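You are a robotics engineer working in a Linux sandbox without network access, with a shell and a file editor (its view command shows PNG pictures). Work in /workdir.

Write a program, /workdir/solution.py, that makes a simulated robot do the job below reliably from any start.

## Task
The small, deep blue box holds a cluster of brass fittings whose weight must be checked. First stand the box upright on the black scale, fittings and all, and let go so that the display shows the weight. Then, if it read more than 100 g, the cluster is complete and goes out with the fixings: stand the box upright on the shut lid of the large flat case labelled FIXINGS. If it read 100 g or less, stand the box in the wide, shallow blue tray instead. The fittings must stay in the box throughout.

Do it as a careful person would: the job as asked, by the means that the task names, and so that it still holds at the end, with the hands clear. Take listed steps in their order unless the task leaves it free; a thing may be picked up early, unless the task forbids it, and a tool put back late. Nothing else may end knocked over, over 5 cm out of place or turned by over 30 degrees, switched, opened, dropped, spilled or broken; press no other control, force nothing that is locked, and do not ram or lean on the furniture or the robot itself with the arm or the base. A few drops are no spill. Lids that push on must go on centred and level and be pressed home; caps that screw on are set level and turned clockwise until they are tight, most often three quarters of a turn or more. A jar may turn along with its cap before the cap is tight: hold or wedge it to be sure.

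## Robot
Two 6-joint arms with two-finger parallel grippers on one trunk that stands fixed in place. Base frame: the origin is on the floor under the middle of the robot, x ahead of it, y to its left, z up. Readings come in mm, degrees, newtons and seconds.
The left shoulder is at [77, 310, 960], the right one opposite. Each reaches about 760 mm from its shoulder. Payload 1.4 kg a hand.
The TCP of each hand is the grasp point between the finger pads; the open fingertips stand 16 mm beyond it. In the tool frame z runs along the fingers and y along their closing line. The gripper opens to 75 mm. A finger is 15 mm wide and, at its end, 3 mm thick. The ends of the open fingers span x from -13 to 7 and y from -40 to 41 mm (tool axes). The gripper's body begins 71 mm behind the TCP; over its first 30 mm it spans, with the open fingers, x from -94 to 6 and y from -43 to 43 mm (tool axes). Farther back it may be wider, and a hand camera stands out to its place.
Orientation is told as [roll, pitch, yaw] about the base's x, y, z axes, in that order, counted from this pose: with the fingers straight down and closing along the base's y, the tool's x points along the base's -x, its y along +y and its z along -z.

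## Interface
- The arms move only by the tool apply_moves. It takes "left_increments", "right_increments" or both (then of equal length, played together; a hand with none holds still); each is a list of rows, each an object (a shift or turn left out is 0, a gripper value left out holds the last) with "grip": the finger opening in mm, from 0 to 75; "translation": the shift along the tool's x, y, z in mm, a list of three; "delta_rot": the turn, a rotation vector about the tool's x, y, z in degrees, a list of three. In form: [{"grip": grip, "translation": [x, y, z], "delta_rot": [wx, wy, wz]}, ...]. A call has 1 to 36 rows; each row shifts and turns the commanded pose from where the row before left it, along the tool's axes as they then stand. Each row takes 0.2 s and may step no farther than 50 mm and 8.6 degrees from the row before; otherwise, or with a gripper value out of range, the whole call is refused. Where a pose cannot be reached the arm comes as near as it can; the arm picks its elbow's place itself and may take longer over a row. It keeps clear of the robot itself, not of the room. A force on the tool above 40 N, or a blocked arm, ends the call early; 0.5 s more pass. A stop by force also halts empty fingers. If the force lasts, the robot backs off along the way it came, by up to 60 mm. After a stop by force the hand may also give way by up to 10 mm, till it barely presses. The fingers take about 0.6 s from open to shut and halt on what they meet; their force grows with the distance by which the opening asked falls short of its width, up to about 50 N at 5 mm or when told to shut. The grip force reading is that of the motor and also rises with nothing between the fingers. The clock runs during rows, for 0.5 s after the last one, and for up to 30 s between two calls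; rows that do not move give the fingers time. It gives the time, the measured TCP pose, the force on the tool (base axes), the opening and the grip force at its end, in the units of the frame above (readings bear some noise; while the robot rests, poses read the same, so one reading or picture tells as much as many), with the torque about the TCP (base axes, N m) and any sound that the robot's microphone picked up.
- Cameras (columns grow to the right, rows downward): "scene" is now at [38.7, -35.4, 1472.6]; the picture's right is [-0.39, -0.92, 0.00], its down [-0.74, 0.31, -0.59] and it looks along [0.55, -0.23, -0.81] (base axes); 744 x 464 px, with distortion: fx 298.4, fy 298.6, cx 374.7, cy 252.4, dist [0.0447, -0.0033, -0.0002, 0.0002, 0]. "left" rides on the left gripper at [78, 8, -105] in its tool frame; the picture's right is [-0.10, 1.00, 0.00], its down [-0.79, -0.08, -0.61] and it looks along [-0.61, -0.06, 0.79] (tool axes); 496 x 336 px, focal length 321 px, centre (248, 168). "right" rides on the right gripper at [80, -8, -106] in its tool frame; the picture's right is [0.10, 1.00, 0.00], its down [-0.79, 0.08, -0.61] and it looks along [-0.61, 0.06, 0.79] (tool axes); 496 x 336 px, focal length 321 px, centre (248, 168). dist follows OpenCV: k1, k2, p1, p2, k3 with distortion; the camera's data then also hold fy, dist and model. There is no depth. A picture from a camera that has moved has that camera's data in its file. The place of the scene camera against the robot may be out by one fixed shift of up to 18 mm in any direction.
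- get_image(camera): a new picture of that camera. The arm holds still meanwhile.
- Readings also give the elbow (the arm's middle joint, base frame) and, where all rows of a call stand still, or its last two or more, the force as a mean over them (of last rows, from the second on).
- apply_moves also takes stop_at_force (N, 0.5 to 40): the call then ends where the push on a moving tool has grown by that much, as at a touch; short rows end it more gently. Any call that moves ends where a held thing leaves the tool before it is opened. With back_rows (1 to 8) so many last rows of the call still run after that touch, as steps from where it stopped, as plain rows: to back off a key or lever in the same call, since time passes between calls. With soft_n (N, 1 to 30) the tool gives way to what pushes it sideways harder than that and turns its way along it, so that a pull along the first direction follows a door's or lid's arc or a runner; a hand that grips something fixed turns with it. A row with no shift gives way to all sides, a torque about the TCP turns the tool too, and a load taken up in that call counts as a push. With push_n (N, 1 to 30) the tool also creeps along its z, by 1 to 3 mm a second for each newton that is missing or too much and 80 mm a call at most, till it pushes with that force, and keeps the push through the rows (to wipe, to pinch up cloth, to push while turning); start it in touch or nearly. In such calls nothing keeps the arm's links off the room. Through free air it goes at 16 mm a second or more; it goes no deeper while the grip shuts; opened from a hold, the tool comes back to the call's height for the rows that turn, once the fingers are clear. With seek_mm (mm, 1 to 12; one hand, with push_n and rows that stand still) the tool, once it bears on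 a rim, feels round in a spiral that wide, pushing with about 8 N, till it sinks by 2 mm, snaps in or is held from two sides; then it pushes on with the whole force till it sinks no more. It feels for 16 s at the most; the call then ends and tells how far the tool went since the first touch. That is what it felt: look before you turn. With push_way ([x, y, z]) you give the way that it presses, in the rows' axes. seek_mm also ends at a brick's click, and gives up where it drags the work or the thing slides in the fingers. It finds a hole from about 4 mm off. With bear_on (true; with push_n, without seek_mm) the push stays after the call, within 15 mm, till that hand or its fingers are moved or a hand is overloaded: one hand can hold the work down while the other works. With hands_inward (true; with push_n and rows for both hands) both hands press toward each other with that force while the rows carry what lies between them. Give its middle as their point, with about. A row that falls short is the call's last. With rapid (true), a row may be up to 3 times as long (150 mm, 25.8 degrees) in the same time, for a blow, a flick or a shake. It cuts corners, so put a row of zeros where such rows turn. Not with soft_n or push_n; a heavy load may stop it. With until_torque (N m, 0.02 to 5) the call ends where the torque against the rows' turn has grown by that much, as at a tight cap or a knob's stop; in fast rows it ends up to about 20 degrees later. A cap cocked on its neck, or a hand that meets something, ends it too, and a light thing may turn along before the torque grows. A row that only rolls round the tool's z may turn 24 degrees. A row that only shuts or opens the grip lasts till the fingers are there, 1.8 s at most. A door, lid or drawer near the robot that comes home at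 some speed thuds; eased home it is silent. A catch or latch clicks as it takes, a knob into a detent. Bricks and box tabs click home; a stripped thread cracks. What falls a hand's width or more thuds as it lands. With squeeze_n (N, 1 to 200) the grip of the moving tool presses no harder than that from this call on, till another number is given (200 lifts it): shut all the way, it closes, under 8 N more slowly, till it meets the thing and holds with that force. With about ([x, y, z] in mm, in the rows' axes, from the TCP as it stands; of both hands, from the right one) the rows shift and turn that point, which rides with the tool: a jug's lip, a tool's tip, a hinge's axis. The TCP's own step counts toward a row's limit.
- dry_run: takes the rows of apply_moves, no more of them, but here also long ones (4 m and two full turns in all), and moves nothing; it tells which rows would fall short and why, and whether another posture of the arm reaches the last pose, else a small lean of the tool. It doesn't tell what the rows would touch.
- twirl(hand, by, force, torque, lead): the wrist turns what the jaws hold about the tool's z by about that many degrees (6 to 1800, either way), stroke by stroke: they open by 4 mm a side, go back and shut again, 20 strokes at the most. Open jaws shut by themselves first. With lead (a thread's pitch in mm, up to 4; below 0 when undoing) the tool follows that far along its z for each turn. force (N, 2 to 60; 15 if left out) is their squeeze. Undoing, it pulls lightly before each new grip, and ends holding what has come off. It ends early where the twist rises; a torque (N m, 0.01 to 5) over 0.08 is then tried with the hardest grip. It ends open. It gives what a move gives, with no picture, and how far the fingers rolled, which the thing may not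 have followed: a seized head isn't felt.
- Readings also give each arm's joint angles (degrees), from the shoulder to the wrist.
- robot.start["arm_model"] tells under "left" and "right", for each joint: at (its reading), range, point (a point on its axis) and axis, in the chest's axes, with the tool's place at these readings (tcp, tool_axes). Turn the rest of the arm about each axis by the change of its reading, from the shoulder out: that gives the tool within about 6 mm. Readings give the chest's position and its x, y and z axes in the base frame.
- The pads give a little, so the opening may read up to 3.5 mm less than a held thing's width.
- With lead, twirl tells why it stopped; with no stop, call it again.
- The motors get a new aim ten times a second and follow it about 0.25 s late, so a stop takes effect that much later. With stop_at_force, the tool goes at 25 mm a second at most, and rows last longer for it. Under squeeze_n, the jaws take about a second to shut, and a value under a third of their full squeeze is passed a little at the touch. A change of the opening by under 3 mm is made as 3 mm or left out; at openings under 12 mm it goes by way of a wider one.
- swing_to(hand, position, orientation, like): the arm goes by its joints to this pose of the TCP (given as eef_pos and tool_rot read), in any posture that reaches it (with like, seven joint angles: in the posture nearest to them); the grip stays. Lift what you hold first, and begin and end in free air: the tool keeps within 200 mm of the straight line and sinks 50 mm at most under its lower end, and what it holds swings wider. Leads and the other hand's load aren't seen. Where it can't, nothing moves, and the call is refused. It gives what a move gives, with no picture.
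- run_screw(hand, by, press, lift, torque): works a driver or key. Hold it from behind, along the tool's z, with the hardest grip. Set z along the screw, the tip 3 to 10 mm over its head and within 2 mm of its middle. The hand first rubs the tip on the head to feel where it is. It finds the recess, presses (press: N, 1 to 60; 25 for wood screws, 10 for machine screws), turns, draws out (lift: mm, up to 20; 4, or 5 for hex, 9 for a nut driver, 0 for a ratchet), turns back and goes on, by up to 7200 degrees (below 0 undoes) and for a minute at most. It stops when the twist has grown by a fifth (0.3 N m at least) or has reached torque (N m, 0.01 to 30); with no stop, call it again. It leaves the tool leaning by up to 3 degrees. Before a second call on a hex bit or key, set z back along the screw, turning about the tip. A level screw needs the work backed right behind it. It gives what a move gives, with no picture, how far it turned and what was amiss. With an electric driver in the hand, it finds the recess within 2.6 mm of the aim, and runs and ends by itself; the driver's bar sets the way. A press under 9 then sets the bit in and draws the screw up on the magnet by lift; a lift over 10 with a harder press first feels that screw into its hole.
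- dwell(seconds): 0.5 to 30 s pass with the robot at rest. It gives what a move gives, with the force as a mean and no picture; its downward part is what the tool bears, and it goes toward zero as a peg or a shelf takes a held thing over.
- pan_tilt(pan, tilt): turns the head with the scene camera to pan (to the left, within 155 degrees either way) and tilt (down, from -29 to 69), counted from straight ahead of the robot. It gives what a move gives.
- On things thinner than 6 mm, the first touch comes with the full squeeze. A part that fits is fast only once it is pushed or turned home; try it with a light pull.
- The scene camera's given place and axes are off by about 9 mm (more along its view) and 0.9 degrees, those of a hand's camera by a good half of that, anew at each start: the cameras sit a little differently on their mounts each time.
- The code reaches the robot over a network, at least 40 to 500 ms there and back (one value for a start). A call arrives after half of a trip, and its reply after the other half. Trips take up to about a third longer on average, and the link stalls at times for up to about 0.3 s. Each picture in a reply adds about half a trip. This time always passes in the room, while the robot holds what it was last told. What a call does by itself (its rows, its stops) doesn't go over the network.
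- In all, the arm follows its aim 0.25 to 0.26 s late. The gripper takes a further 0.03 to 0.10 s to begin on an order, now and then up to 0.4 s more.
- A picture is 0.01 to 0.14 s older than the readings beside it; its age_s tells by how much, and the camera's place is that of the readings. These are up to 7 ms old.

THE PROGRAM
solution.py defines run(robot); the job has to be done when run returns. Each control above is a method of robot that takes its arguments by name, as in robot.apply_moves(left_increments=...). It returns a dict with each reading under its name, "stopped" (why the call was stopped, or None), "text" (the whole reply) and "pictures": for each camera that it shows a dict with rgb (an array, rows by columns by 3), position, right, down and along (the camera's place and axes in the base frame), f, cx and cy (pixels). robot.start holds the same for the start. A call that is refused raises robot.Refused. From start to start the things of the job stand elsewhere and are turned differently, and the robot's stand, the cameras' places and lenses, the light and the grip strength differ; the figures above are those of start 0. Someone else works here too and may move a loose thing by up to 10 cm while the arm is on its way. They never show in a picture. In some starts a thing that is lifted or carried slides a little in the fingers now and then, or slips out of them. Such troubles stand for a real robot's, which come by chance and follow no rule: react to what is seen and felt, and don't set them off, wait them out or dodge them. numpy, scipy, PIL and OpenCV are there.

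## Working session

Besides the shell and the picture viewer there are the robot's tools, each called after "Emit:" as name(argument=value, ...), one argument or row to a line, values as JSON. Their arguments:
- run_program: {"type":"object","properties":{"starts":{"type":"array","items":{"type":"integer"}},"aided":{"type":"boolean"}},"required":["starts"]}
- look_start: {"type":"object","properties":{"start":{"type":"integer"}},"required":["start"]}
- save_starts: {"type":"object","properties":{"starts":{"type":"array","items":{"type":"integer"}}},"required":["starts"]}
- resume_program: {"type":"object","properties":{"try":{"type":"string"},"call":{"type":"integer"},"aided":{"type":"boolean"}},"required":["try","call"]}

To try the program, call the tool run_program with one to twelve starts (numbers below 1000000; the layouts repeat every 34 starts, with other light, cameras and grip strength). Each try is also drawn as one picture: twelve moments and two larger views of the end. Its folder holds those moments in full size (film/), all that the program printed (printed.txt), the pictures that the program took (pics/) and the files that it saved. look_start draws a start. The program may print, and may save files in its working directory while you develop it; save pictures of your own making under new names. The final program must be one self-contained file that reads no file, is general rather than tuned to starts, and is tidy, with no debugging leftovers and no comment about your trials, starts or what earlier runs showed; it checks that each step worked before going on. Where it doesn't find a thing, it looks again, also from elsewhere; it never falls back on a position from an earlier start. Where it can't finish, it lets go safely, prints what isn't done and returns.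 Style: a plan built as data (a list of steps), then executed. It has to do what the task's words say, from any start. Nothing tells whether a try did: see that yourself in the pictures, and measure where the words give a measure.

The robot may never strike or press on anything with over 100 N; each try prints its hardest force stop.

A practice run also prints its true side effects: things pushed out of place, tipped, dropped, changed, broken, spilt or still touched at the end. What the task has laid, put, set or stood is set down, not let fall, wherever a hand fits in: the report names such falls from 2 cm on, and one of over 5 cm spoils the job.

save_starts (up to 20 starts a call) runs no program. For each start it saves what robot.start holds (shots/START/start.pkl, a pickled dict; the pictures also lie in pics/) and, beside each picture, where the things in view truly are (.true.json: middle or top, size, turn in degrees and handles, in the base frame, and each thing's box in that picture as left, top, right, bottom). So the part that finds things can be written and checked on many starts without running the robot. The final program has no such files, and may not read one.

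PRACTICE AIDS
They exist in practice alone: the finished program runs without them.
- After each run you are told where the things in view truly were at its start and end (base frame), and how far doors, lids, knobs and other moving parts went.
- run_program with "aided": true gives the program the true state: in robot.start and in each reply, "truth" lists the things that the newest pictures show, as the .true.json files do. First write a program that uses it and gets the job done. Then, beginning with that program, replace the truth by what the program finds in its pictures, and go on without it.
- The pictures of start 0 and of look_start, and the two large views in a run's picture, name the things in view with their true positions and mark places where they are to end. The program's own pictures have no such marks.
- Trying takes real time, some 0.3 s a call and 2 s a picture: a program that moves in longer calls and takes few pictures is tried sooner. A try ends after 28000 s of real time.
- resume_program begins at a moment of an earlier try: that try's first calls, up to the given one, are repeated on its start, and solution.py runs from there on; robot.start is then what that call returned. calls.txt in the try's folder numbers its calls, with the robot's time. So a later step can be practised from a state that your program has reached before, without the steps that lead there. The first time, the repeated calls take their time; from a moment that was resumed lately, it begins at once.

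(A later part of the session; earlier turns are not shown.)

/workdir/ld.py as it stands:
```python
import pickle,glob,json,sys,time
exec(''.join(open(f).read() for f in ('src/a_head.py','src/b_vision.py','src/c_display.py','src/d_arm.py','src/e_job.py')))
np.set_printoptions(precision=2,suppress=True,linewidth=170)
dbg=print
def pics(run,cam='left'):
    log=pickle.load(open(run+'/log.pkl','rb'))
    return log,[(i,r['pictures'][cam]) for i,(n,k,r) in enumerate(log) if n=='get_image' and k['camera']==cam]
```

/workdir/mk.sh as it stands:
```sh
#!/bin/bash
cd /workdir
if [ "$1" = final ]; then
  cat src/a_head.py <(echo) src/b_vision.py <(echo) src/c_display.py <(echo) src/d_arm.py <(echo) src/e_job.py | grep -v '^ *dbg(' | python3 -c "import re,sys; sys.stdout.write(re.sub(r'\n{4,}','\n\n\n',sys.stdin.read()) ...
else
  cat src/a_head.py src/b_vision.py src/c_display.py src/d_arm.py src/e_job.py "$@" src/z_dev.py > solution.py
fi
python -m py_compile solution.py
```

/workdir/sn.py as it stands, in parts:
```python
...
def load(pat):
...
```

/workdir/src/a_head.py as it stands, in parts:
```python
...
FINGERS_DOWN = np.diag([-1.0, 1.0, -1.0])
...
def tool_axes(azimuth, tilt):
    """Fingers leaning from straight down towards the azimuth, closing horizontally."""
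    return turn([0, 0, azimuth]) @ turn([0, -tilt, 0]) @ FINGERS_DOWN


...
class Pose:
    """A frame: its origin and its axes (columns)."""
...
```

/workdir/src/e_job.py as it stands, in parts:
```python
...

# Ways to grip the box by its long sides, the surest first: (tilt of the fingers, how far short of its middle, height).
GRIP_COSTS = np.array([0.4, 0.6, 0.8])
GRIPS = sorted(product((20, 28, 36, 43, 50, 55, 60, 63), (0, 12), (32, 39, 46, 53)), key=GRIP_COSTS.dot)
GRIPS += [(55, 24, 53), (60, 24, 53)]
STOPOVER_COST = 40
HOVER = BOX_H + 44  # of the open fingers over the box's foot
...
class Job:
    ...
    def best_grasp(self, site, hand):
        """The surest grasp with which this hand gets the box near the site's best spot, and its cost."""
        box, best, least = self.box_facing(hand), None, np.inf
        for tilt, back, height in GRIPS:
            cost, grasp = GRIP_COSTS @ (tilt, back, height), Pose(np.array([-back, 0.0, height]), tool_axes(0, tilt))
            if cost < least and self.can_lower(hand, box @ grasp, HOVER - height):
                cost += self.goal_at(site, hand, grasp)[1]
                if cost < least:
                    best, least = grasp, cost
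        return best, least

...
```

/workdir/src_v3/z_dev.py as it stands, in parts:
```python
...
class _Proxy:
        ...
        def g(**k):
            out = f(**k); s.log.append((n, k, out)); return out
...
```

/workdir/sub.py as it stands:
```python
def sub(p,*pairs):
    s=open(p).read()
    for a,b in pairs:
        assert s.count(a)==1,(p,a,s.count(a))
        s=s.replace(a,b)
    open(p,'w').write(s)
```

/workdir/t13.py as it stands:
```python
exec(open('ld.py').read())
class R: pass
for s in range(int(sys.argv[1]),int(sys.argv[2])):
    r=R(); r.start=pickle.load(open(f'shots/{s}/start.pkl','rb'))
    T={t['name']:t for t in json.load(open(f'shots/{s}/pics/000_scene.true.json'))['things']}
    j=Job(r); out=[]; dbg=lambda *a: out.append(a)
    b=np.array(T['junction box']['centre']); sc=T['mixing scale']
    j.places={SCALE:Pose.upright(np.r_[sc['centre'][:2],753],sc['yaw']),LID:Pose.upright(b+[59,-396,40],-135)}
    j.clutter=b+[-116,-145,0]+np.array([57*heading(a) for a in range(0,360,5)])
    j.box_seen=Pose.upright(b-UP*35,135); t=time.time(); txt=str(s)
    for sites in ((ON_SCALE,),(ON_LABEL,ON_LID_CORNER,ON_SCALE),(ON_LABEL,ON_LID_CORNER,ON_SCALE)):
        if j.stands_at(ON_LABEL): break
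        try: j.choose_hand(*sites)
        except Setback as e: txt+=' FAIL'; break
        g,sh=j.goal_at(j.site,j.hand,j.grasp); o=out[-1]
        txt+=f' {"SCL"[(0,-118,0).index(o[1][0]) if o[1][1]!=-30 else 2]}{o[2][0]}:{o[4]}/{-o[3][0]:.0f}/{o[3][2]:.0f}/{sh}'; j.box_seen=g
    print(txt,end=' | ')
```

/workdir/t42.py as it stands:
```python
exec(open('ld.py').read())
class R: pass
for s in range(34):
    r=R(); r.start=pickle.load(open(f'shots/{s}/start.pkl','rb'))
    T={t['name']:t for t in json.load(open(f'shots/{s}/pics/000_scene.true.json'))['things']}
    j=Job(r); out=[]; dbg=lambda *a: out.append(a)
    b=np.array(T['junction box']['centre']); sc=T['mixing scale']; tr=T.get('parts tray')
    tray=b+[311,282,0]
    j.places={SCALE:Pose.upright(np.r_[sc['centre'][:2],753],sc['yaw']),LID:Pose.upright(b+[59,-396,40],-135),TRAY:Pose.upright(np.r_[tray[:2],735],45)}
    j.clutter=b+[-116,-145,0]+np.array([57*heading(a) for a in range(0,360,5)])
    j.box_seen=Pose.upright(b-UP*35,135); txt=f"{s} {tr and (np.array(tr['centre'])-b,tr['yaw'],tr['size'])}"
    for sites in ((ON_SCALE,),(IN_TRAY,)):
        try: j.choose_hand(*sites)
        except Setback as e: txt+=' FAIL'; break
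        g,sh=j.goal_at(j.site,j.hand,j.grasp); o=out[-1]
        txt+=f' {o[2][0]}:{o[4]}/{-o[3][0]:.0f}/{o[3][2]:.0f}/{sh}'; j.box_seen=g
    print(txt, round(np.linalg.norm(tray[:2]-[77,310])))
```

Emit:
run_program(
  starts=[124,125,126,127,128,129,130,131,132,133,134,135],
)

```text
start 124: the program ran to its end; ended at 215 s after 126 calls; force stops 0; side effects: none; picture: runs/024_start124/film.png
truly, at the start (base frame, mm): junction box middle [551.0, 99.0, 770.0], turned 135.0 degrees; mixing scale middle [675.0, 165.0, 744.0], turned -136.0 degrees; organizer lid middle [610.0, -297.0, 799.0], turned to -0.0 degrees (shut 0.0, open 110.0); abrasive disc middle [343.0, -138.0, 766.0], turned 135.0 degrees; abrasive disc carton middle [325.0, -163.0, 750.0], turned -135.0 degrees; organizer latch middle [439.0, -227.0, 794.0], turned to -0.0 degrees (shut 0.0, open 70.0); masking tape roll middle [435.0, -46.0, 759.0], turned 135.0 degrees; wire nut middle [477.0, -322.0, 751.0], turned -177.0 degrees; brass tee middle [562.0, 86.0, 746.0], turned 135.0 degrees; mixing scale tare button middle [575.0, 188.0, 754.0], slid to -0.0 (shut 0.0, open 2.0); corner bracket middle [576.0, -223.0, 759.0], turned 164.0 degrees; driver bit middle [633.0, -166.0, 742.0], turned 135.0 degrees; screw organizer middle [609.0, -298.0, 766.0], turned -135.0 degrees
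truly, at the end (base frame, mm): junction box middle [598.0, -274.0, 845.0], turned -178.0 degrees; mixing scale middle [675.0, 165.0, 744.0], turned -135.0 degrees; organizer lid middle [610.0, -297.0, 799.0], turned to -0.0 degrees (shut 0.0, open 110.0); wire nut middle [477.0, -322.0, 751.0], turned -177.0 degrees
truly, parts that move: organizer lid turns from 0 (shut) to 110 (open) degrees: -0 at the start, -0 to -0 on the way, -0 at the end; organizer latch turns from 0 (shut) to 70 (open) degrees: -0 at the start, -0 to -0 on the way, -0 at the end; mixing scale tare button slides from 0 (shut) to 2 (open) mm: -0 at the start, -0 to -0 on the way, -0 at the end
The scale reads 130 g.
Done.

start 125: the program ran to its end; ended at 241 s after 144 calls; force stops 0; side effects: none; picture: runs/024_start125/film.png
truly, at the start (base frame, mm): junction box middle [480.0, 99.0, 770.0], turned 135.0 degrees; mixing scale middle [649.0, 225.0, 744.0], turned 52.0 degrees; organizer lid middle [539.0, -297.0, 799.0], turned to -0.0 degrees (shut 0.0, open 110.0); organizer latch middle [368.0, -227.0, 794.0], turned to -0.0 degrees (shut 0.0, open 70.0); abrasive disc middle [272.0, -138.0, 766.0], turned 135.0 degrees; abrasive disc carton middle [255.0, -163.0, 750.0], turned -135.0 degrees; masking tape roll middle [364.0, -46.0, 759.0], turned 135.0 degrees; corner bracket middle [463.0, -265.0, 759.0], turned 149.0 degrees; wire nut middle [407.0, -322.0, 751.0], turned -177.0 degrees; corner bracket middle [506.0, -223.0, 759.0], turned 164.0 degrees; driver bit middle [562.0, -166.0, 742.0], turned 135.0 degrees; screw organizer middle [539.0, -298.0, 766.0], turned -135.0 degrees; driver bit middle [604.0, -123.0, 742.0], turned 135.0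 degrees; brass tee middle [492.0, 86.0, 746.0], turned 135.0 degrees; wire nut middle [520.0, -435.0, 751.0], turned 140.0 degrees; corner bracket middle [576.0, -378.0, 759.0], turned 142.0 degrees
truly, at the end (base frame, mm): junction box middle [521.0, -278.0, 845.0], turned -176.0 degrees; mixing scale middle [649.0, 225.0, 744.0], turned 52.0 degrees; organizer lid middle [539.0, -297.0, 799.0], turned to -0.0 degrees (shut 0.0, open 110.0); wire nut middle [407.0, -322.0, 751.0], turned -177.0 degrees; wire nut middle [520.0, -435.0, 751.0], turned 140.0 degrees; organizer latch middle [368.0, -227.0, 794.0], turned to -0.0 degrees (shut 0.0, open 70.0)
truly, parts that move: organizer lid turns from 0 (shut) to 110 (open) degrees: -0 at the start, -0 to -0 on the way, -0 at the end; organizer latch turns from 0 (shut) to 70 (open) degrees: -0 at the start, -0 to -0 on the way, -0 at the end; mixing scale tare button slides from 0 (shut) to 2 (open) mm: -0 at the start, -0 to -0 on the way, -0 at the end
The scale reads 130 g.
Done.

start 126: the program ran to its end; ended at 191 s after 156 calls; force stops 0; side effects: none; picture: runs/024_start126/film.png
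truly, at the start (base frame, mm): junction box middle [480.0, 170.0, 770.0], turned 135.0 degrees; mixing scale middle [682.0, 216.0, 744.0], turned 27.0 degrees; organizer lid middle [539.0, -226.0, 799.0], turned to -0.0 degrees (shut 0.0, open 110.0); organizer latch middle [368.0, -156.0, 794.0], turned to -0.0 degrees (shut 0.0, open 70.0); abrasive disc middle [272.0, -67.0, 766.0], turned 135.0 degrees; abrasive disc carton middle [255.0, -92.0, 750.0], turned -135.0 degrees; masking tape roll middle [364.0, 25.0, 759.0], turned 135.0 degrees; wire nut middle [407.0, -251.0, 751.0], turned -177.0 degrees; corner bracket middle [463.0, -194.0, 759.0], turned 149.0 degrees; corner bracket middle [506.0, -152.0, 759.0], turned 164.0 degrees; driver bit middle [562.0, -95.0, 742.0], turned 135.0 degrees; screw organizer middle [539.0, -228.0, 766.0], turned -135.0 degrees; driver bit middle [604.0, -53.0, 742.0], turned 135.0 degrees; brass tee middle [492.0, 157.0, 746.0], turned 135.0 degrees; wire nut middle [520.0, -364.0, 751.0], turned 140.0 degrees; corner bracket middle [576.0, -308.0, 759.0], turned 142.0 degrees
truly, at the end (base frame, mm): junction box middle [519.0, -220.0, 845.0], turned 131.0 degrees; mixing scale middle [682.0, 216.0, 744.0], turned 27.0 degrees; organizer lid middle [539.0, -226.0, 799.0], turned to -0.0 degrees (shut 0.0, open 110.0); wire nut middle [477.0, -407.0, 751.0], turned -179.0 degrees; wire nut middle [407.0, -251.0, 751.0], turned -177.0 degrees
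truly, parts that move: organizer lid turns from 0 (shut) to 110 (open) degrees: -0 at the start, -0 to -0 on the way, -0 at the end; organizer latch turns from 0 (shut) to 70 (open) degrees: -0 at the start, -0 to -0 on the way, -0 at the end; mixing scale tare button slides from 0 (shut) to 2 (open) mm: -0 at the start, -0 to -0 on the way, -0 at the end
Setback: the box has slid too far in the fingers.
Setback: the box has slid too far in the fingers.
The scale reads 130 g.
Done.

start 127: the program ran to its end; ended at 162 s after 97 calls; force stops 0; side effects: none; picture: runs/024_start127/film.png
truly, at the start (base frame, mm): junction box middle [480.0, 170.0, 770.0], turned 135.0 degrees; mixing scale middle [646.0, 238.0, 744.0], turned 135.0 degrees; organizer lid middle [539.0, -226.0, 799.0], turned to -0.0 degrees (shut 0.0, open 110.0); abrasive disc middle [272.0, -67.0, 766.0], turned 135.0 degrees; brass elbow middle [460.0, 187.0, 746.0], turned 135.0 degrees; organizer latch middle [368.0, -156.0, 794.0], turned to -0.0 degrees (shut 0.0, open 70.0); masking tape roll middle [364.0, 25.0, 759.0], turned 135.0 degrees; abrasive disc carton middle [255.0, -92.0, 750.0], turned -135.0 degrees; brass tee middle [492.0, 157.0, 746.0], turned 135.0 degrees; wire nut middle [407.0, -251.0, 751.0], turned -177.0 degrees; corner bracket middle [506.0, -152.0, 759.0], turned 164.0 degrees; driver bit middle [604.0, -53.0, 742.0], turned 135.0 degrees; driver bit middle [562.0, -95.0, 742.0], turned 135.0 degrees; screw organizer middle [539.0, -228.0, 766.0], turned -135.0 degrees
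truly, at the end (base frame, mm): junction box middle [510.0, -206.0, 845.0], turned 134.0 degrees; mixing scale middle [646.0, 238.0, 744.0], turned 135.0 degrees; organizer lid middle [539.0, -226.0, 799.0], turned to -0.0 degrees (shut 0.0, open 110.0); wire nut middle [477.0, -407.0, 751.0], turned -179.0 degrees
truly, parts that move: organizer lid turns from 0 (shut) to 110 (open) degrees: -0 at the start, -0 to -0 on the way, -0 at the end; organizer latch turns from 0 (shut) to 70 (open) degrees: -0 at the start, -0 to -0 on the way, -0 at the end; mixing scale tare button slides from 0 (shut) to 2 (open) mm: -0 at the start, -0 to -0 on the way, -0 at the end
The scale reads 130 g.
Done.

start 128: the program ran to its end; ended at 203 s after 149 calls; force stops 0; side effects: none; picture: runs/024_start128/film.png
truly, at the start (base frame, mm): junction box middle [516.0, 205.0, 770.0], turned 135.0 degrees; mixing scale middle [677.0, 248.0, 744.0], turned -131.0 degrees; organizer lid middle [575.0, -191.0, 799.0], turned to -0.0 degrees (shut 0.0, open 110.0); abrasive disc middle [308.0, -32.0, 766.0], turned 135.0 degrees; abrasive disc carton middle [290.0, -57.0, 750.0], turned -135.0 degrees; organizer latch middle [403.0, -121.0, 794.0], turned to -0.0 degrees (shut 0.0, open 70.0); masking tape roll middle [400.0, 60.0, 759.0], turned 135.0 degrees; corner bracket middle [499.0, -159.0, 759.0], turned 149.0 degrees; corner bracket middle [541.0, -117.0, 759.0], turned 164.0 degrees; screw organizer middle [574.0, -192.0, 766.0], turned -135.0 degrees; driver bit middle [640.0, -17.0, 742.0], turned 135.0 degrees; wire nut middle [513.0, -371.0, 751.0], turned -179.0 degrees
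truly, at the end (base frame, mm): junction box middle [569.0, -166.0, 845.0], turned 137.0 degrees; mixing scale middle [677.0, 248.0, 744.0], turned -131.0 degrees; organizer lid middle [575.0, -191.0, 799.0], turned to -0.0 degrees (shut 0.0, open 110.0); wire nut middle [513.0, -371.0, 751.0], turned -179.0 degrees
truly, parts that move: organizer lid turns from 0 (shut) to 110 (open) degrees: -0 at the start, -0 to -0 on the way, -0 at the end; organizer latch turns from 0 (shut) to 70 (open) degrees: -0 at the start, -0 to -0 on the way, -0 at the end; mixing scale tare button slides from 0 (shut) to 2 (open) mm: -0 at the start, -0 to -0 on the way, -0 at the end
Setback: the box has slid too far in the fingers.
Setback: the box has slid too far in the fingers.
The scale reads 130 g.
Done.

start 129: the program ran to its end; ended at 183 s after 142 calls; force stops 0; side effects: none; picture: runs/024_start129/film.png
truly, at the start (base frame, mm): junction box middle [480.0, 99.0, 770.0], turned 135.0 degrees; mixing scale middle [688.0, 148.0, 744.0], turned 33.0 degrees; organizer lid middle [539.0, -297.0, 799.0], turned to -0.0 degrees (shut 0.0, open 110.0); abrasive disc middle [272.0, -138.0, 766.0], turned 135.0 degrees; abrasive disc carton middle [255.0, -163.0, 750.0], turned -135.0 degrees; organizer latch middle [368.0, -227.0, 794.0], turned to -0.0 degrees (shut 0.0, open 70.0); masking tape roll middle [364.0, -46.0, 759.0], turned 135.0 degrees; wire nut middle [407.0, -322.0, 751.0], turned -177.0 degrees; corner bracket middle [463.0, -265.0, 759.0], turned 149.0 degrees; corner bracket middle [506.0, -223.0, 759.0], turned 164.0 degrees; brass tee middle [492.0, 86.0, 746.0], turned 135.0 degrees; brass elbow middle [460.0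, 117.0, 746.0], turned 135.0 degrees; driver bit middle [562.0, -166.0, 742.0], turned 135.0 degrees; screw organizer middle [539.0, -298.0, 766.0], turned -135.0 degrees; driver bit middle [604.0, -123.0, 742.0], turned 135.0 degrees
truly, at the end (base frame, mm): junction box middle [529.0, -282.0, 845.0], turned -178.0 degrees; mixing scale middle [688.0, 148.0, 744.0], turned 33.0 degrees; organizer lid middle [539.0, -297.0, 799.0], turned to -0.0 degrees (shut 0.0, open 110.0); wire nut middle [407.0, -322.0, 751.0], turned -177.0 degrees; wire nut middle [520.0, -435.0, 751.0], turned 140.0 degrees; organizer latch middle [368.0, -227.0, 794.0], turned to -0.0 degrees (shut 0.0, open 70.0)
truly, parts that move: organizer lid turns from 0 (shut) to 110 (open) degrees: -0 at the start, -0 to -0 on the way, -0 at the end; organizer latch turns from 0 (shut) to 70 (open) degrees: -0 at the start, -0 to -0 on the way, -0 at the end; mixing scale tare button slides from 0 (shut) to 2 (open) mm: -0 at the start, -0 to -0 on the way, -0 at the end
The scale reads 130 g.
Done.

start 130: the program ran to its end; ended at 236 s after 155 calls; force stops 0; side effects: none; picture: runs/024_start130/film.png
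truly, at the start (base frame, mm): junction box middle [551.0, 99.0, 770.0], turned 135.0 degrees; mixing scale middle [728.0, 192.0, 744.0], turned 46.0 degrees; organizer lid middle [610.0, -297.0, 799.0], turned to -0.0 degrees (shut 0.0, open 110.0); abrasive disc middle [343.0, -138.0, 766.0], turned 135.0 degrees; abrasive disc carton middle [325.0, -163.0, 750.0], turned -135.0 degrees; organizer latch middle [439.0, -227.0, 794.0], turned to -0.0 degrees (shut 0.0, open 70.0); masking tape roll middle [435.0, -46.0, 759.0], turned 135.0 degrees; brass elbow middle [530.0, 117.0, 746.0], turned 135.0 degrees; brass tee middle [562.0, 86.0, 746.0], turned 135.0 degrees; wire nut middle [477.0, -322.0, 751.0], turned -177.0 degrees; corner bracket middle [576.0, -223.0, 759.0], turned 164.0 degrees; screw organizer middle [609.0, -298.0, 766.0], turned -135.0 degrees
truly, at the end (base frame, mm): junction box middle [598.0, -274.0, 845.0], turned -178.0 degrees; mixing scale middle [728.0, 192.0, 744.0], turned 46.0 degrees; organizer lid middle [610.0, -297.0, 799.0], turned to -0.0 degrees (shut 0.0, open 110.0); wire nut middle [477.0, -322.0, 751.0], turned -177.0 degrees
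truly, parts that move: organizer lid turns from 0 (shut) to 110 (open) degrees: -0 at the start, -0 to -0 on the way, -0 at the end; organizer latch turns from 0 (shut) to 70 (open) degrees: -0 at the start, -0 to -0 on the way, -0 at the end; mixing scale tare button slides from 0 (shut) to 2 (open) mm: -0 at the start, -0 to -0 on the way, -0 at the end
The scale reads 130 g.
Setback: the box has slid too far in the fingers.
Done.

start 131: the program ran to its end; ended at 167 s after 122 calls; force stops 0; side effects: none; picture: runs/024_start131/film.png
truly, at the start (base frame, mm): junction box middle [480.0, 170.0, 770.0], turned 135.0 degrees; mixing scale middle [680.0, 217.0, 744.0], turned 137.0 degrees; organizer lid middle [539.0, -226.0, 799.0], turned to -0.0 degrees (shut 0.0, open 110.0); abrasive disc middle [272.0, -67.0, 766.0], turned 135.0 degrees; organizer latch middle [368.0, -156.0, 794.0], turned to -0.0 degrees (shut 0.0, open 70.0); abrasive disc carton middle [255.0, -92.0, 750.0], turned -135.0 degrees; masking tape roll middle [364.0, 25.0, 759.0], turned 135.0 degrees; wire nut middle [407.0, -251.0, 751.0], turned -177.0 degrees; corner bracket middle [506.0, -152.0, 759.0], turned 164.0 degrees; driver bit middle [562.0, -95.0, 742.0], turned 135.0 degrees; screw organizer middle [539.0, -228.0, 766.0], turned -135.0 degrees; brass tee middle [492.0, 157.0, 746.0], turned 135.0 degrees; brass elbow middle [460.0, 187.0, 746.0], turned 135.0 degrees; driver bit middle [604.0, -53.0, 742.0], turned 135.0 degrees
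truly, at the end (base frame, mm): junction box middle [518.0, -204.0, 845.0], turned 133.0 degrees; mixing scale middle [680.0, 217.0, 744.0], turned 137.0 degrees; organizer lid middle [539.0, -226.0, 799.0], turned to -0.0 degrees (shut 0.0, open 110.0); wire nut middle [477.0, -407.0, 751.0], turned -179.0 degrees
truly, parts that move: organizer lid turns from 0 (shut) to 110 (open) degrees: -0 at the start, -0 to -0 on the way, -0 at the end; organizer latch turns from 0 (shut) to 70 (open) degrees: -0 at the start, -0 to -0 on the way, -0 at the end; mixing scale tare button slides from 0 (shut) to 2 (open) mm: -0 at the start, -0 to -0 on the way, -0 at the end
The scale reads 130 g.
Setback: the box has slid too far in the fingers.
Done.

start 132: the program ran to its end; ended at 145 s after 94 calls; force stops 0; side effects: none; picture: runs/024_start132/film.png
truly, at the start (base frame, mm): junction box middle [480.0, 99.0, 770.0], turned 135.0 degrees; mixing scale middle [675.0, 169.0, 744.0], turned 56.0 degrees; organizer lid middle [539.0, -297.0, 799.0], turned to -0.0 degrees (shut 0.0, open 110.0); abrasive disc middle [272.0, -138.0, 766.0], turned 135.0 degrees; organizer latch middle [368.0, -227.0, 794.0], turned to -0.0 degrees (shut 0.0, open 70.0); masking tape roll middle [364.0, -46.0, 759.0], turned 135.0 degrees; abrasive disc carton middle [255.0, -163.0, 750.0], turned -135.0 degrees; brass elbow middle [460.0, 117.0, 746.0], turned 135.0 degrees; brass tee middle [492.0, 86.0, 746.0], turned 135.0 degrees; corner bracket middle [463.0, -265.0, 759.0], turned 149.0 degrees; corner bracket middle [506.0, -223.0, 759.0], turned 164.0 degrees; wire nut middle [407.0, -322.0, 751.0], turned -177.0 degrees; driver bit middle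 [562.0, -166.0, 742.0], turned 135.0 degrees; driver bit middle [604.0, -123.0, 742.0], turned 135.0 degrees; screw organizer middle [539.0, -298.0, 766.0], turned -135.0 degrees; corner bracket middle [576.0, -378.0, 759.0], turned 142.0 degrees
truly, at the end (base frame, mm): junction box middle [499.0, -261.0, 845.0], turned 129.0 degrees; mixing scale middle [675.0, 169.0, 744.0], turned 56.0 degrees; organizer lid middle [539.0, -297.0, 799.0], turned to -0.0 degrees (shut 0.0, open 110.0); wire nut middle [477.0, -477.0, 751.0], turned -179.0 degrees; wire nut middle [407.0, -322.0, 751.0], turned -177.0 degrees; wire nut middle [520.0, -435.0, 751.0], turned 140.0 degrees; organizer latch middle [368.0, -227.0, 794.0], turned to -0.0 degrees (shut 0.0, open 70.0)
truly, parts that move: organizer lid turns from 0 (shut) to 110 (open) degrees: -0 at the start, -0 to -0 on the way, -0 at the end; organizer latch turns from 0 (shut) to 70 (open) degrees: -0 at the start, -0 to -0 on the way, -0 at the end; mixing scale tare button slides from 0 (shut) to 2 (open) mm: -0 at the start, -0 to -0 on the way, -0 at the end
The scale reads 130 g.
Done.

start 133: the program ran to its end; ended at 205 s after 135 calls; force stops 0; side effects: none; picture: runs/024_start133/film.png
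truly, at the start (base frame, mm): junction box middle [516.0, 64.0, 770.0], turned 135.0 degrees; mixing scale middle [640.0, 159.0, 744.0], turned 28.0 degrees; organizer lid middle [575.0, -332.0, 799.0], turned to -0.0 degrees (shut 0.0, open 110.0); organizer latch middle [403.0, -262.0, 794.0], turned to -0.0 degrees (shut 0.0, open 70.0); abrasive disc middle [308.0, -173.0, 766.0], turned 135.0 degrees; abrasive disc carton middle [290.0, -198.0, 750.0], turned -135.0 degrees; masking tape roll middle [400.0, -81.0, 759.0], turned 135.0 degrees; wire nut middle [442.0, -357.0, 751.0], turned -177.0 degrees; corner bracket middle [499.0, -301.0, 759.0], turned 149.0 degrees; corner bracket middle [541.0, -258.0, 759.0], turned 164.0 degrees; driver bit middle [597.0, -201.0, 742.0], turned 135.0 degrees; screw organizer middle [574.0, -334.0, 766.0], turned -135.0 degrees; driver bit middle [640.0, -159.0, 742.0], turned 135.0 degrees; brass tee middle [527.0, 51.0, 746.0], turned 135.0 degrees; wire nut middle [555.0, -470.0, 751.0], turned 140.0 degrees; corner bracket middle [612.0, -414.0, 759.0], turned 142.0 degrees
truly, at the end (base frame, mm): junction box middle [562.0, -306.0, 845.0], turned 177.0 degrees; mixing scale middle [640.0, 159.0, 744.0], turned 28.0 degrees; organizer lid middle [575.0, -332.0, 799.0], turned to -0.0 degrees (shut 0.0, open 110.0); wire nut middle [442.0, -357.0, 751.0], turned -177.0 degrees; organizer latch middle [403.0, -262.0, 794.0], turned to -0.0 degrees (shut 0.0, open 70.0); wire nut middle [555.0, -470.0, 751.0], turned 140.0 degrees; abrasive disc carton middle [290.0, -198.0, 750.0], turned -135.0 degrees
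truly, parts that move: organizer lid turns from 0 (shut) to 110 (open) degrees: -0 at the start, -0 to -0 on the way, -0 at the end; organizer latch turns from 0 (shut) to 70 (open) degrees: -0 at the start, -0 to -0 on the way, -0 at the end; mixing scale tare button slides from 0 (shut) to 2 (open) mm: -0 at the start, -0 to -0 on the way, -0 at the end
The scale reads 130 g.
Done.

start 134: the program ran to its end; ended at 147 s after 98 calls; force stops 0; side effects: none; picture: runs/024_start134/film.png
truly, at the start (base frame, mm): junction box middle [516.0, 135.0, 770.0], turned 135.0 degrees; mixing scale middle [668.0, 218.0, 744.0], turned -125.0 degrees; organizer lid middle [575.0, -261.0, 799.0], turned to -0.0 degrees (shut 0.0, open 110.0); abrasive disc middle [308.0, -103.0, 766.0], turned 135.0 degrees; organizer latch middle [403.0, -191.0, 794.0], turned to -0.0 degrees (shut 0.0, open 70.0); abrasive disc carton middle [290.0, -127.0, 750.0], turned -135.0 degrees; masking tape roll middle [400.0, -11.0, 759.0], turned 135.0 degrees; wire nut middle [442.0, -286.0, 751.0], turned -177.0 degrees; corner bracket middle [499.0, -230.0, 759.0], turned 149.0 degrees; corner bracket middle [541.0, -187.0, 759.0], turned 164.0 degrees; driver bit middle [597.0, -130.0, 742.0], turned 135.0 degrees; brass tee middle [527.0, 121.0, 746.0], turned 135.0 degrees; screw organizer middle [574.0, -263.0, 766.0], turned -135.0 degrees; driver bit middle [640.0, -88.0, 742.0], turned 135.0 degrees; wire nut middle [555.0, -400.0, 751.0], turned 140.0 degrees; corner bracket middle [612.0, -343.0, 759.0], turned 142.0 degrees
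truly, at the end (base frame, mm): junction box middle [539.0, -234.0, 845.0], turned 133.0 degrees; mixing scale middle [668.0, 218.0, 744.0], turned -125.0 degrees; organizer lid middle [575.0, -261.0, 799.0], turned to -0.0 degrees (shut 0.0, open 110.0); wire nut middle [442.0, -286.0, 751.0], turned -177.0 degrees
truly, parts that move: organizer lid turns from 0 (shut) to 110 (open) degrees: -0 at the start, -0 to -0 on the way, -0 at the end; organizer latch turns from 0 (shut) to 70 (open) degrees: -0 at the start, -0 to -0 on the way, -0 at the end; mixing scale tare button slides from 0 (shut) to 2 (open) mm: -0 at the start, -0 to -0 on the way, -0 at the end
The scale reads 130 g.
Done.

start 135: the program ran to its end; ended at 183 s after 135 calls; force stops 0; side effects: none; picture: runs/024_start135/film.png
truly, at the start (base frame, mm): junction box middle [516.0, 135.0, 770.0], turned 135.0 degrees; mixing scale middle [705.0, 196.0, 744.0], turned -42.0 degrees; organizer lid middle [575.0, -261.0, 799.0], turned to -0.0 degrees (shut 0.0, open 110.0); abrasive disc middle [308.0, -103.0, 766.0], turned 135.0 degrees; organizer latch middle [403.0, -191.0, 794.0], turned to -0.0 degrees (shut 0.0, open 70.0); abrasive disc carton middle [290.0, -127.0, 750.0], turned -135.0 degrees; masking tape roll middle [400.0, -11.0, 759.0], turned 135.0 degrees; brass tee middle [527.0, 121.0, 746.0], turned 135.0 degrees; wire nut middle [442.0, -286.0, 751.0], turned -177.0 degrees; corner bracket middle [499.0, -230.0, 759.0], turned 149.0 degrees; corner bracket middle [541.0, -187.0, 759.0], turned 164.0 degrees; driver bit middle [597.0, -130.0, 742.0], turned 135.0 degrees; screw organizer middle [574.0, -263.0, 766.0], turned -135.0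 degrees; mixing scale tare button middle [688.0, 95.0, 754.0], slid to -0.0 (shut 0.0, open 2.0); driver bit middle [640.0, -88.0, 742.0], turned 135.0 degrees; wire nut middle [555.0, -400.0, 751.0], turned 140.0 degrees
truly, at the end (base frame, mm): junction box middle [570.0, -236.0, 845.0], turned -174.0 degrees; mixing scale middle [705.0, 196.0, 744.0], turned -42.0 degrees; organizer lid middle [575.0, -261.0, 799.0], turned to -0.0 degrees (shut 0.0, open 110.0); wire nut middle [442.0, -286.0, 751.0], turned -177.0 degrees; wire nut middle [555.0, -400.0, 751.0], turned 140.0 degrees
truly, parts that move: organizer lid turns from 0 (shut) to 110 (open) degrees: -0 at the start, -0 to -0 on the way, -0 at the end; organizer latch turns from 0 (shut) to 70 (open) degrees: -0 at the start, -0 to -0 on the way, -0 at the end; mixing scale tare button slides from 0 (shut) to 2 (open) mm: -0 at the start, -0 to -0 on the way, -0 at the end
The scale reads 130 g.
Done.
```

```bash
cd /workdir && python3 summ.py '024*' | cut -c1-170; grep -h " move " runs/024*/dbg.txt | awk '{$1="";$NF=""; print}' | sort | uniq -c | sort -k3 | cut -c1-80; grep -E "move|at grip|landed|slide|see box|grip " runs/024_start124/dbg.txt | cut -c1-190
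```

```text
024_start124   cal 0.83 sh 0.94 lk 0.69 sc 0.78 lid 0.99 reads [130, 130] short 0 sb 0 
024_start125   cal 0.86 sh 0.94 lk 0.82 sc 0.74 lid 0.96 reads [130, 130] short 0 sb 0 
024_start126   cal 0.87 sh 0.97 lk 0.67 sc 0.85 lid 0.93 reads [130, 130] short 0 sb 2 
024_start127   cal 0.85 sh 0.97 lk 0.83 sc 0.79 lid 0.95 reads [130, 130] short 0 sb 0 
024_start128   cal 0.86 sh 0.96 lk 0.79 sc 0.72 lid 0.96 reads [130, 130] short 0 sb 2 
024_start129   cal 0.88 sh 0.93 lk 0.68 sc 0.81 lid 0.95 reads [130, 130] short 0 sb 0 
024_start130   cal 0.84 sh 0.87 lk 0.75 sc 0.74 lid 0.99 reads [130, 130] short 0 sb 1 
024_start131   cal 0.81 sh 0.97 lk 0.78 sc 0.82 lid 0.89 reads [130, 130] short 0 sb 1 
024_start132   cal 0.81 sh 0.98 lk 0.77 sc 0.78 lid 0.96 reads [130, 130] short 0 sb 0 
024_start133   cal 0.82 sh 0.95 lk 0.72 sc 0.82 lid 0.97 reads [130, 130] short 0 sb 0 
024_start134   cal 0.84 sh 0.97 lk 0.85 sc 0.79 lid 0.97 reads [130, 130] short 0 sb 0 
024_start135   cal 0.80 sh 0.73 lk 0.67 sc 0.78 lid 0.99 reads [130, 130] short 0 sb 0 
      2  move (-118, -100) left [ 0. 0. 32.] 50 
      1  move (-118, -100) left [ 0. 0. 32.] 55 
      1  move (-118, -100) left [ 0. 0. 39.] 55 
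      6  move (-118, -100) left [-12. 0. 39.] 60 
      2  move (-118, -100) left [-12. 0. 53.] 60 
      2  move (0, -30) left [ 0. 0. 39.] 55 
      7  move (0, -30) left [-12. 0. 32.] 50 
      1  move (0, -30) left [-12. 0. 39.] 55 
      2  move (0, -30) left [-12. 0. 39.] 60 
      1  move (0, -30) left [-12. 0. 39.] 63 
      1  move (0, -30) left [-12. 0. 46.] 63 
      2  move (0, -30) left [-12. 0. 53.] 63 
      4  move (0, -30) right [ 0. 0. 32.] 28 
      3  move (0, -30) right [ 0. 0. 32.] 36 
      5  move (0, -30) right [ 0. 0. 32.] 43 
      1  move (0, 18) left [ 0. 0. 32.] 20 
      6  move (0, 18) left [ 0. 0. 32.] 28 
     16  move (0, 18) left [ 0. 0. 32.] 36 
      5  move (0, 18) left [ 0. 0. 32.] 43 
      4  move (0, 18) left [ 0. 0. 32.] 50 
8 move (0, 18) left [ 0.  0. 32.] 50 46
11 see box [551.9  94.2 735. ] -46.5 share 0.98 lean [ 0.8  2.5 -2.8]
12 move (0, 18) left [ 0.  0. 32.] 43 43
15 see box [552.7  97.7 740.1] -46.3 share 0.98 lean [ 1.4  2.5 -3.3]
24 slide -2 0.92 [552.4  97.3 741.9]
24 at grip [-1.8  1.5 -2.9] [-5.  -0.3 -1.8]
25 grip 57.3 57.1
28 slide 0 0.87 [544.3  99.8 796.4]
31 slide 0 0.92 [677.1 143.  796.5]
40 landed [692.6 142.9 762.2] [ -0.   -1.1 -13.6] [-6.1 -1.  -3.2 -2.6  0.1 -0.3] pressing [-0.3 -1.7  9.1]
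54 move (-118, -100) left [-12.   0.  53.] 60 74
57 see box [693.  137.9 756.7] -13.6 share 0.95 lean [ 0.7  2.1 -3.1]
57 move (-118, -100) left [-12.   0.  53.] 60 74
60 see box [689.1 140.1 760.9] -13.4 share 0.97 lean [ 0.9  2.3 -3.3]
65 slide 0 0.83 [689.2 139.2 761.3]
65 at grip [ 1.5 -1.7  2.2] [ 2.3  0.4 -0.5]
66 grip 57.3 56.8
69 slide 0 0.93 [674.1 143.3 778.8]
73 slide 2 0.93 [667.9  41.8 853.2]
76 slide 0 0.9 [ 615.9 -146.6  850.7]
81 landed [ 615.3 -146.8  813.7] [  0.9   1.6 -29. ] [-0.2 -0.2 -2.2] pressing [-3.1  2.8 -4.2]
89 move (0, -30) right [ 0.  0. 32.] 43 43
92 see box [ 619.  -138.4  797. ] -27.9 share 0.94 lean [-0.3  2.2  0.1]
92 move (0, -30) right [ 0.  0. 32.] 43 43
95 see box [ 617.  -139.8  801.1] -28.0 share 0.95 lean [-0.3  1.3  0.1]
104 slide -2 0.69 [ 617.  -139.7  803.1]
104 at grip [-2.1 -1.  -6. ] [-6.4  1.9 -5. ]
105 grip 57.4 57.1
108 slide 0 0.85 [ 607.6 -143.5  852.5]
112 slide 2 0.85 [ 589.6 -275.8  848.4]
120 landed [ 597.4 -274.7  812.4] [ 0.  -2.6  2.9] [-5.2 -3.2 -5.7 -3.8 -0.1  0.4] pressing [-0.3  1.2  6.3]
```

```bash
cd /workdir && python3 - <<'E'
from sub import sub
sub('src/e_job.py',
("""# Ways to grip the box by its long sides, the surest first: (tilt of the fingers, how far short of its middle, height).
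GRIP_COSTS = np.array([0.4, 0.6, 0.8])
GRIPS = sorted(product((20, 28, 36, 43, 50, 55, 60, 63), (0, 12), (32, 39, 46, 53)), key=GRIP_COSTS.dot)
GRIPS += [(55, 24, 53), (60, 24, 53)]
""","""# Ways to grip the box by its long sides, the surest first:
# (cost, tilt of the fingers, how far short of the box's middle, height over its foot).
GRIPS = sorted((0.4 * tilt + 0.05 * back ** 2 + 0.8 * height, tilt, back, height) for tilt, back, height in
               [*product((20, 28, 36, 43, 50, 55, 60, 63), (0, 12), (32, 39, 46, 53)), (55, 24, 53), (60, 24, 53)])
"""),
("""        for tilt, back, height in GRIPS:
            cost, grasp = GRIP_COSTS @ (tilt, back, height), Pose(np.array([-back, 0.0, height]), tool_axes(0, tilt))
""","""        for cost, tilt, back, height in GRIPS:
            grasp = Pose(np.array([-back, 0.0, height]), tool_axes(0, tilt))
"""))
E
./mk.sh; python3 t13.py 0 34 | tr '|' '\n' | grep -E "/24/|FAIL"; python3 t42.py | grep -c FAIL
```

```text
20
```

```bash
cd /workdir && cat > t49.py <<'E'
import re,glob,numpy as np,sys
rows=[]
for f in sorted(glob.glob(f'runs/{sys.argv[1]}/dbg.txt')):
    for l in open(f):
        if ' landed ' in l and 'pressing' in l:
            v=[np.array([float(x) for x in g.split()]) for g in re.findall(r'\[(.*?)\]',l)]
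            if len(v)<4: continue
            at,d,p=v[0],v[2],v[3][2]
            P=p-np.r_[np.cumsum((4+d)[::-1])[::-1],0]
            mv=[P[i+1] for i in range(len(d)) if d[i]<-2.5]
            rows.append((p,f[5:-8],l.split()[0],at.round(),d,max(mv) if mv else None))
rows.sort(key=lambda r:r[0]); print(len(rows))
for r in rows[:16]: print(*r)
print('final pressing pct',np.percentile([r[0] for r in rows],[5,25,50,75,95,100]))
print('free-air max pressing pct',np.percentile([r[5] for r in rows if r[5] is not None],[5,50,75,90,95,100]).round(1))
print('short stalls'); [print(*r) for r in rows if len(r[4])<=4]
E
python3 t49.py '0[12]*' | cut -c1-150
```

```text
229
-11.2 014_start17 188 [ 642. -106.  807.] [-0.1 -0.3 -0.1] None
-8.5 010_start31 79 [ 566. -262.  813.] [-1.2 -0.7] None
-7.7 019_start17 92 [ 635. -104.  810.] [ 1.  -3.  -0.5] -11.2
-6.8 019_start16 85 [ 650. -127.  812.] [ 2.  -3.4  0. ] -10.8
-5.9 020_start121 132 [ 595. -177.  796.] [-1.3 -3.6 -2.6 -0.8  0.3] -13.4
-4.7 014_start24 75 [677. 233. 752.] [ 0.7 -0.8  0. ] None
-4.2 024_start124 81 [ 615. -147.  814.] [-0.2 -0.2 -2.2] None
-3.8 024_start131 76 [665. 197. 754.] [ 1.7  1.7 -3.2] -3.8
-3.1 013_start16 122 [757. 222. 762.] [-1.  -1.1 -0.2] None
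-2.2 019_start22 72 [680. 134. 763.] [ 0.3  0.8 -1.5] None
-2.0 014_start17 162 [ 645. -106.  800.] [-3.1 -3.2 -8.9 -1.5  0.   0.1] -7.699999999999999
-1.8 013_start16 156 [ 639. -119.  812.] [-4.5 -0.2 -0.7 -1.7] -11.2
-1.5 024_start130 74 [711. 202. 764.] [-0.2 -0.6 -1.4] None
-1.0 010_start17 83 [ 612. -225.  821.] [ 1.5 -1.6] None
-0.8 014_start4 69 [709. 225. 760.] [-0.9 -0.2 -3.1  0. ] -4.8
-0.5 013_start5 77 [ 622. -138.  818.] [-2.  -0.4 -0.9] None
final pressing pct [-1.68  6.    8.7  11.5  15.34 38.7 ]
free-air max pressing pct [-5.8  0.   1.7  3.5  4.1  9.2]
short stalls
-11.2 014_start17 188 [ 642. -106.  807.] [-0.1 -0.3 -0.1] None
-8.5 010_start31 79 [ 566. -262.  813.] [-1.2 -0.7] None
-7.7 019_start17 92 [ 635. -104.  810.] [ 1.  -3.  -0.5] -11.2
-6.8 019_start16 85 [ 650. -127.  812.] [ 2.  -3.4  0. ] -10.8
-4.7 014_start24 75 [677. 233. 752.] [ 0.7 -0.8  0. ] None
-4.2 024_start124 81 [ 615. -147.  814.] [-0.2 -0.2 -2.2] None
-3.8 024_start131 76 [665. 197. 754.] [ 1.7  1.7 -3.2] -3.8
-3.1 013_start16 122 [757. 222. 762.] [-1.  -1.1 -0.2] None
-2.2 019_start22 72 [680. 134. 763.] [ 0.3  0.8 -1.5] None
-1.8 013_start16 156 [ 639. -119.  812.] [-4.5 -0.2 -0.7 -1.7] -11.2
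-1.5 024_start130 74 [711. 202. 764.] [-0.2 -0.6 -1.4] None
-1.0 010_start17 83 [ 612. -225.  821.] [ 1.5 -1.6] None
-0.8 014_start4 69 [709. 225. 760.] [-0.9 -0.2 -3.1  0. ] -4.8
-0.5 013_start5 77 [ 622. -138.  818.] [-2.  -0.4 -0.9] None
-0.5 020_start112 107 [ 516. -216.  814.] [-3.5 -1.2 -0.7  0.3] -10.899999999999999
-0.3 014_start17 219 [ 638. -247.  818.] [-3.   0.1  0.2] -8.600000000000001
0.0 020_start121 102 [ 592. -179.  818.] [-1.7  0.1  0.3] None
1.2 015_start21 70 [646. 191. 766.] [ 0.4 -0.6  0.2] None
1.5 017_start105 29 [510. 134. 748.] [ 0.5 -0.1 -0.4] None
2.1 010_start28 91 [ 587. -263.  826.] [-0.6  0.3] None
2.1 024_start128 99 [703. 225. 767.] [-0.7 -0.4 -0.1] None
3.0 010_start9 33 [688. 207. 768.] [ 5.3 -1.5] None
3.9 011_start0 64 [506. 102. 743.] [-5.  -4.6 -2.2  0.5] -1.8000000000000003
4.0 015_start36 83 [ 513. -267.  822.] [-0.8 -0.2 -1.2] None
4.2 010_start16 33 [750. 231. 765.] [-5.2 -1.4 -0.5] -1.8999999999999995
4.5 011_start7 117 [514. 128. 748.] [-3.5 -1.1 -0.6] -1.7999999999999998
4.5 020_start122 83 [ 522. -272.  823.] [-1.4 -0.3 -1. ] None
5.4 014_start11 79 [ 583. -201.  824.] [-0.6 -0.9  0. ] None
5.6 020_start113 81 [ 575. -196.  820.] [-2.9 -0.9 -1.  -0.8] -3.700000000000001
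5.7 010_start28 34 [707. 195. 763.] [-5.6 -3.4 -0.8 -0.1] -1.3999999999999995
5.7 020_start118 120 [ 642. -241.  820.] [-6.4  0.4 -0.4  0.5] -6.8
5.8 010_start19 81 [ 553. -289.  828.] [-0.2 -0.5] None
6.0 014_start4 119 [ 576. -204.  824.] [-1.1 -0.7  0. ] None
6.3 011_start22 65 [560. 102. 749.] [-3.5 -1.4  0.2] -0.5000000000000009
6.5 014_start2 83 [ 502. -276.  821.] [-4.3 -1.7  0.4 -0.6] -3.6000000000000014
7.0 011_start7 57 [515. 130. 746.] [-5.2 -1.9 -0.7 -0.6] -1.799999999999999
7.0 013_start16 193 [ 634. -243.  821.] [-3.5 -3.7  0.3  0.3] -1.5999999999999996
7.5 014_start20 79 [ 522. -264.  826.] [-0.2 -0.9 -0.6] None
7.8 014_start18 100 [ 503. -269.  826.] [-1.6 -0.2 -0.6] None
7.9 012_start28 116 [554.  97. 751.] [-2.2 -0.9 -0.2] None
8.2 023_start24 31 [482. 174. 732.] [-3.1  0.  -0.1] 0.29999999999999893
9.4 015_start26 78 [ 562. -176.  828.] [-1.1 -0.9 -0.6] None
9.4 023_start24 90 [487. 175. 732.] [-2.  -0.1 -0.1] None
10.8 024_start128 143 [ 564. -179.  825.] [-2.7 -0.2 -0.7 -0.4] 0.10000000000000142
11.0 011_start22 37 [558.  98. 750.] [-5.5 -2.7 -0.1 -0.4] 3.5
13.0 020_start115 153 [ 568. -236.  827.] [-4.6 -0.6  0.1  0.6] 0.9000000000000004
13.3 023_start24 61 [483. 174. 730.] [ 0.  -0.1 -0.3] None
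14.0 015_start37 81 [ 552. -243.  833.] [-1.  -0.6 -0.5] None
14.6 024_start126 31 [486. 170. 730.] [-0.3 -0.5 -1.7] None
14.9 015_start21 126 [ 516. -289.  834.] [-0.1 -0.8 -0.7] None
15.8 017_start105 109 [ 548. -244.  834.] [-1.  -0.6 -0.6] None
16.6 014_start6 72 [655. 241. 739.] [-0.2  0.7  0. ] None
16.9 024_start128 62 [527. 204. 741.] [-2.6 -0.3  0. ] 9.2
19.5 013_start8 79 [ 561. -252.  839.] [-0.7  0.2  1. ] None
25.6 024_start126 60 [498. 166. 731.] [-2.1 -0.4 -0.3] None
26.1 010_start22 31 [697. 136. 792.] [-0.6 -1.1] None
26.4 012_start9 114 [564.  91. 774.] [0.4 0.1] None
27.5 011_start0 33 [500.  95. 774.] [-0.3 -0.1] None
33.8 020_start115 119 [602. -91. 812.] [-0.2 -0.4 -0.5] None
38.5 019_start31 66 [637. 168. 804.] [-1.1 -1.  -0.8] None
38.7 011_start56 35 [560.  94. 786.] [-0.4 -0.1] None
```

```bash
cd /workdir && python3 - <<'E'
exec(open('ld.py').read())
for run,a,b,side in (('020_start115',106,122,'right'),('019_start31',55,69,'left'),('024_start126',48,62,'left')):
    log=pickle.load(open(f'runs/{run}/log.pkl','rb')); d=open(f'runs/{run}/dbg.txt').read().split('\n'); print(run)
    for i in range(a,b):
        n,k,r=log[i]; rows=k.get(side+'_increments')
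        ax=Rotation.from_euler("xyz",r[side+"_tool_rot"],degrees=True).as_matrix()@FINGERS_DOWN
        mv=rows and (ax@np.sum([x.get('translation',[0,0,0]) for x in rows],0)).round()
        print(i,n[:5],mv,r[side+'_eef_pos'],r[side+'_contact_force'],r[side+'_grip_width'],[l[len(str(i)):70] for l in d if l.startswith(f'{i} ') and 'STEP' not in l])
E
```

```text
020_start115
106 apply [  1.   1. -74.] [597.4, -90.1, 840.1] [3.7, 3.6, 1.3] 75.0 []
107 dwell None [595.4, -91.0, 837.4] [5.8, 4.2, 0.4] 75.0 []Traceback (most recent call last):
  File "<stdin>", line 6, in <module>
KeyError: 'right_tool_rot'
```

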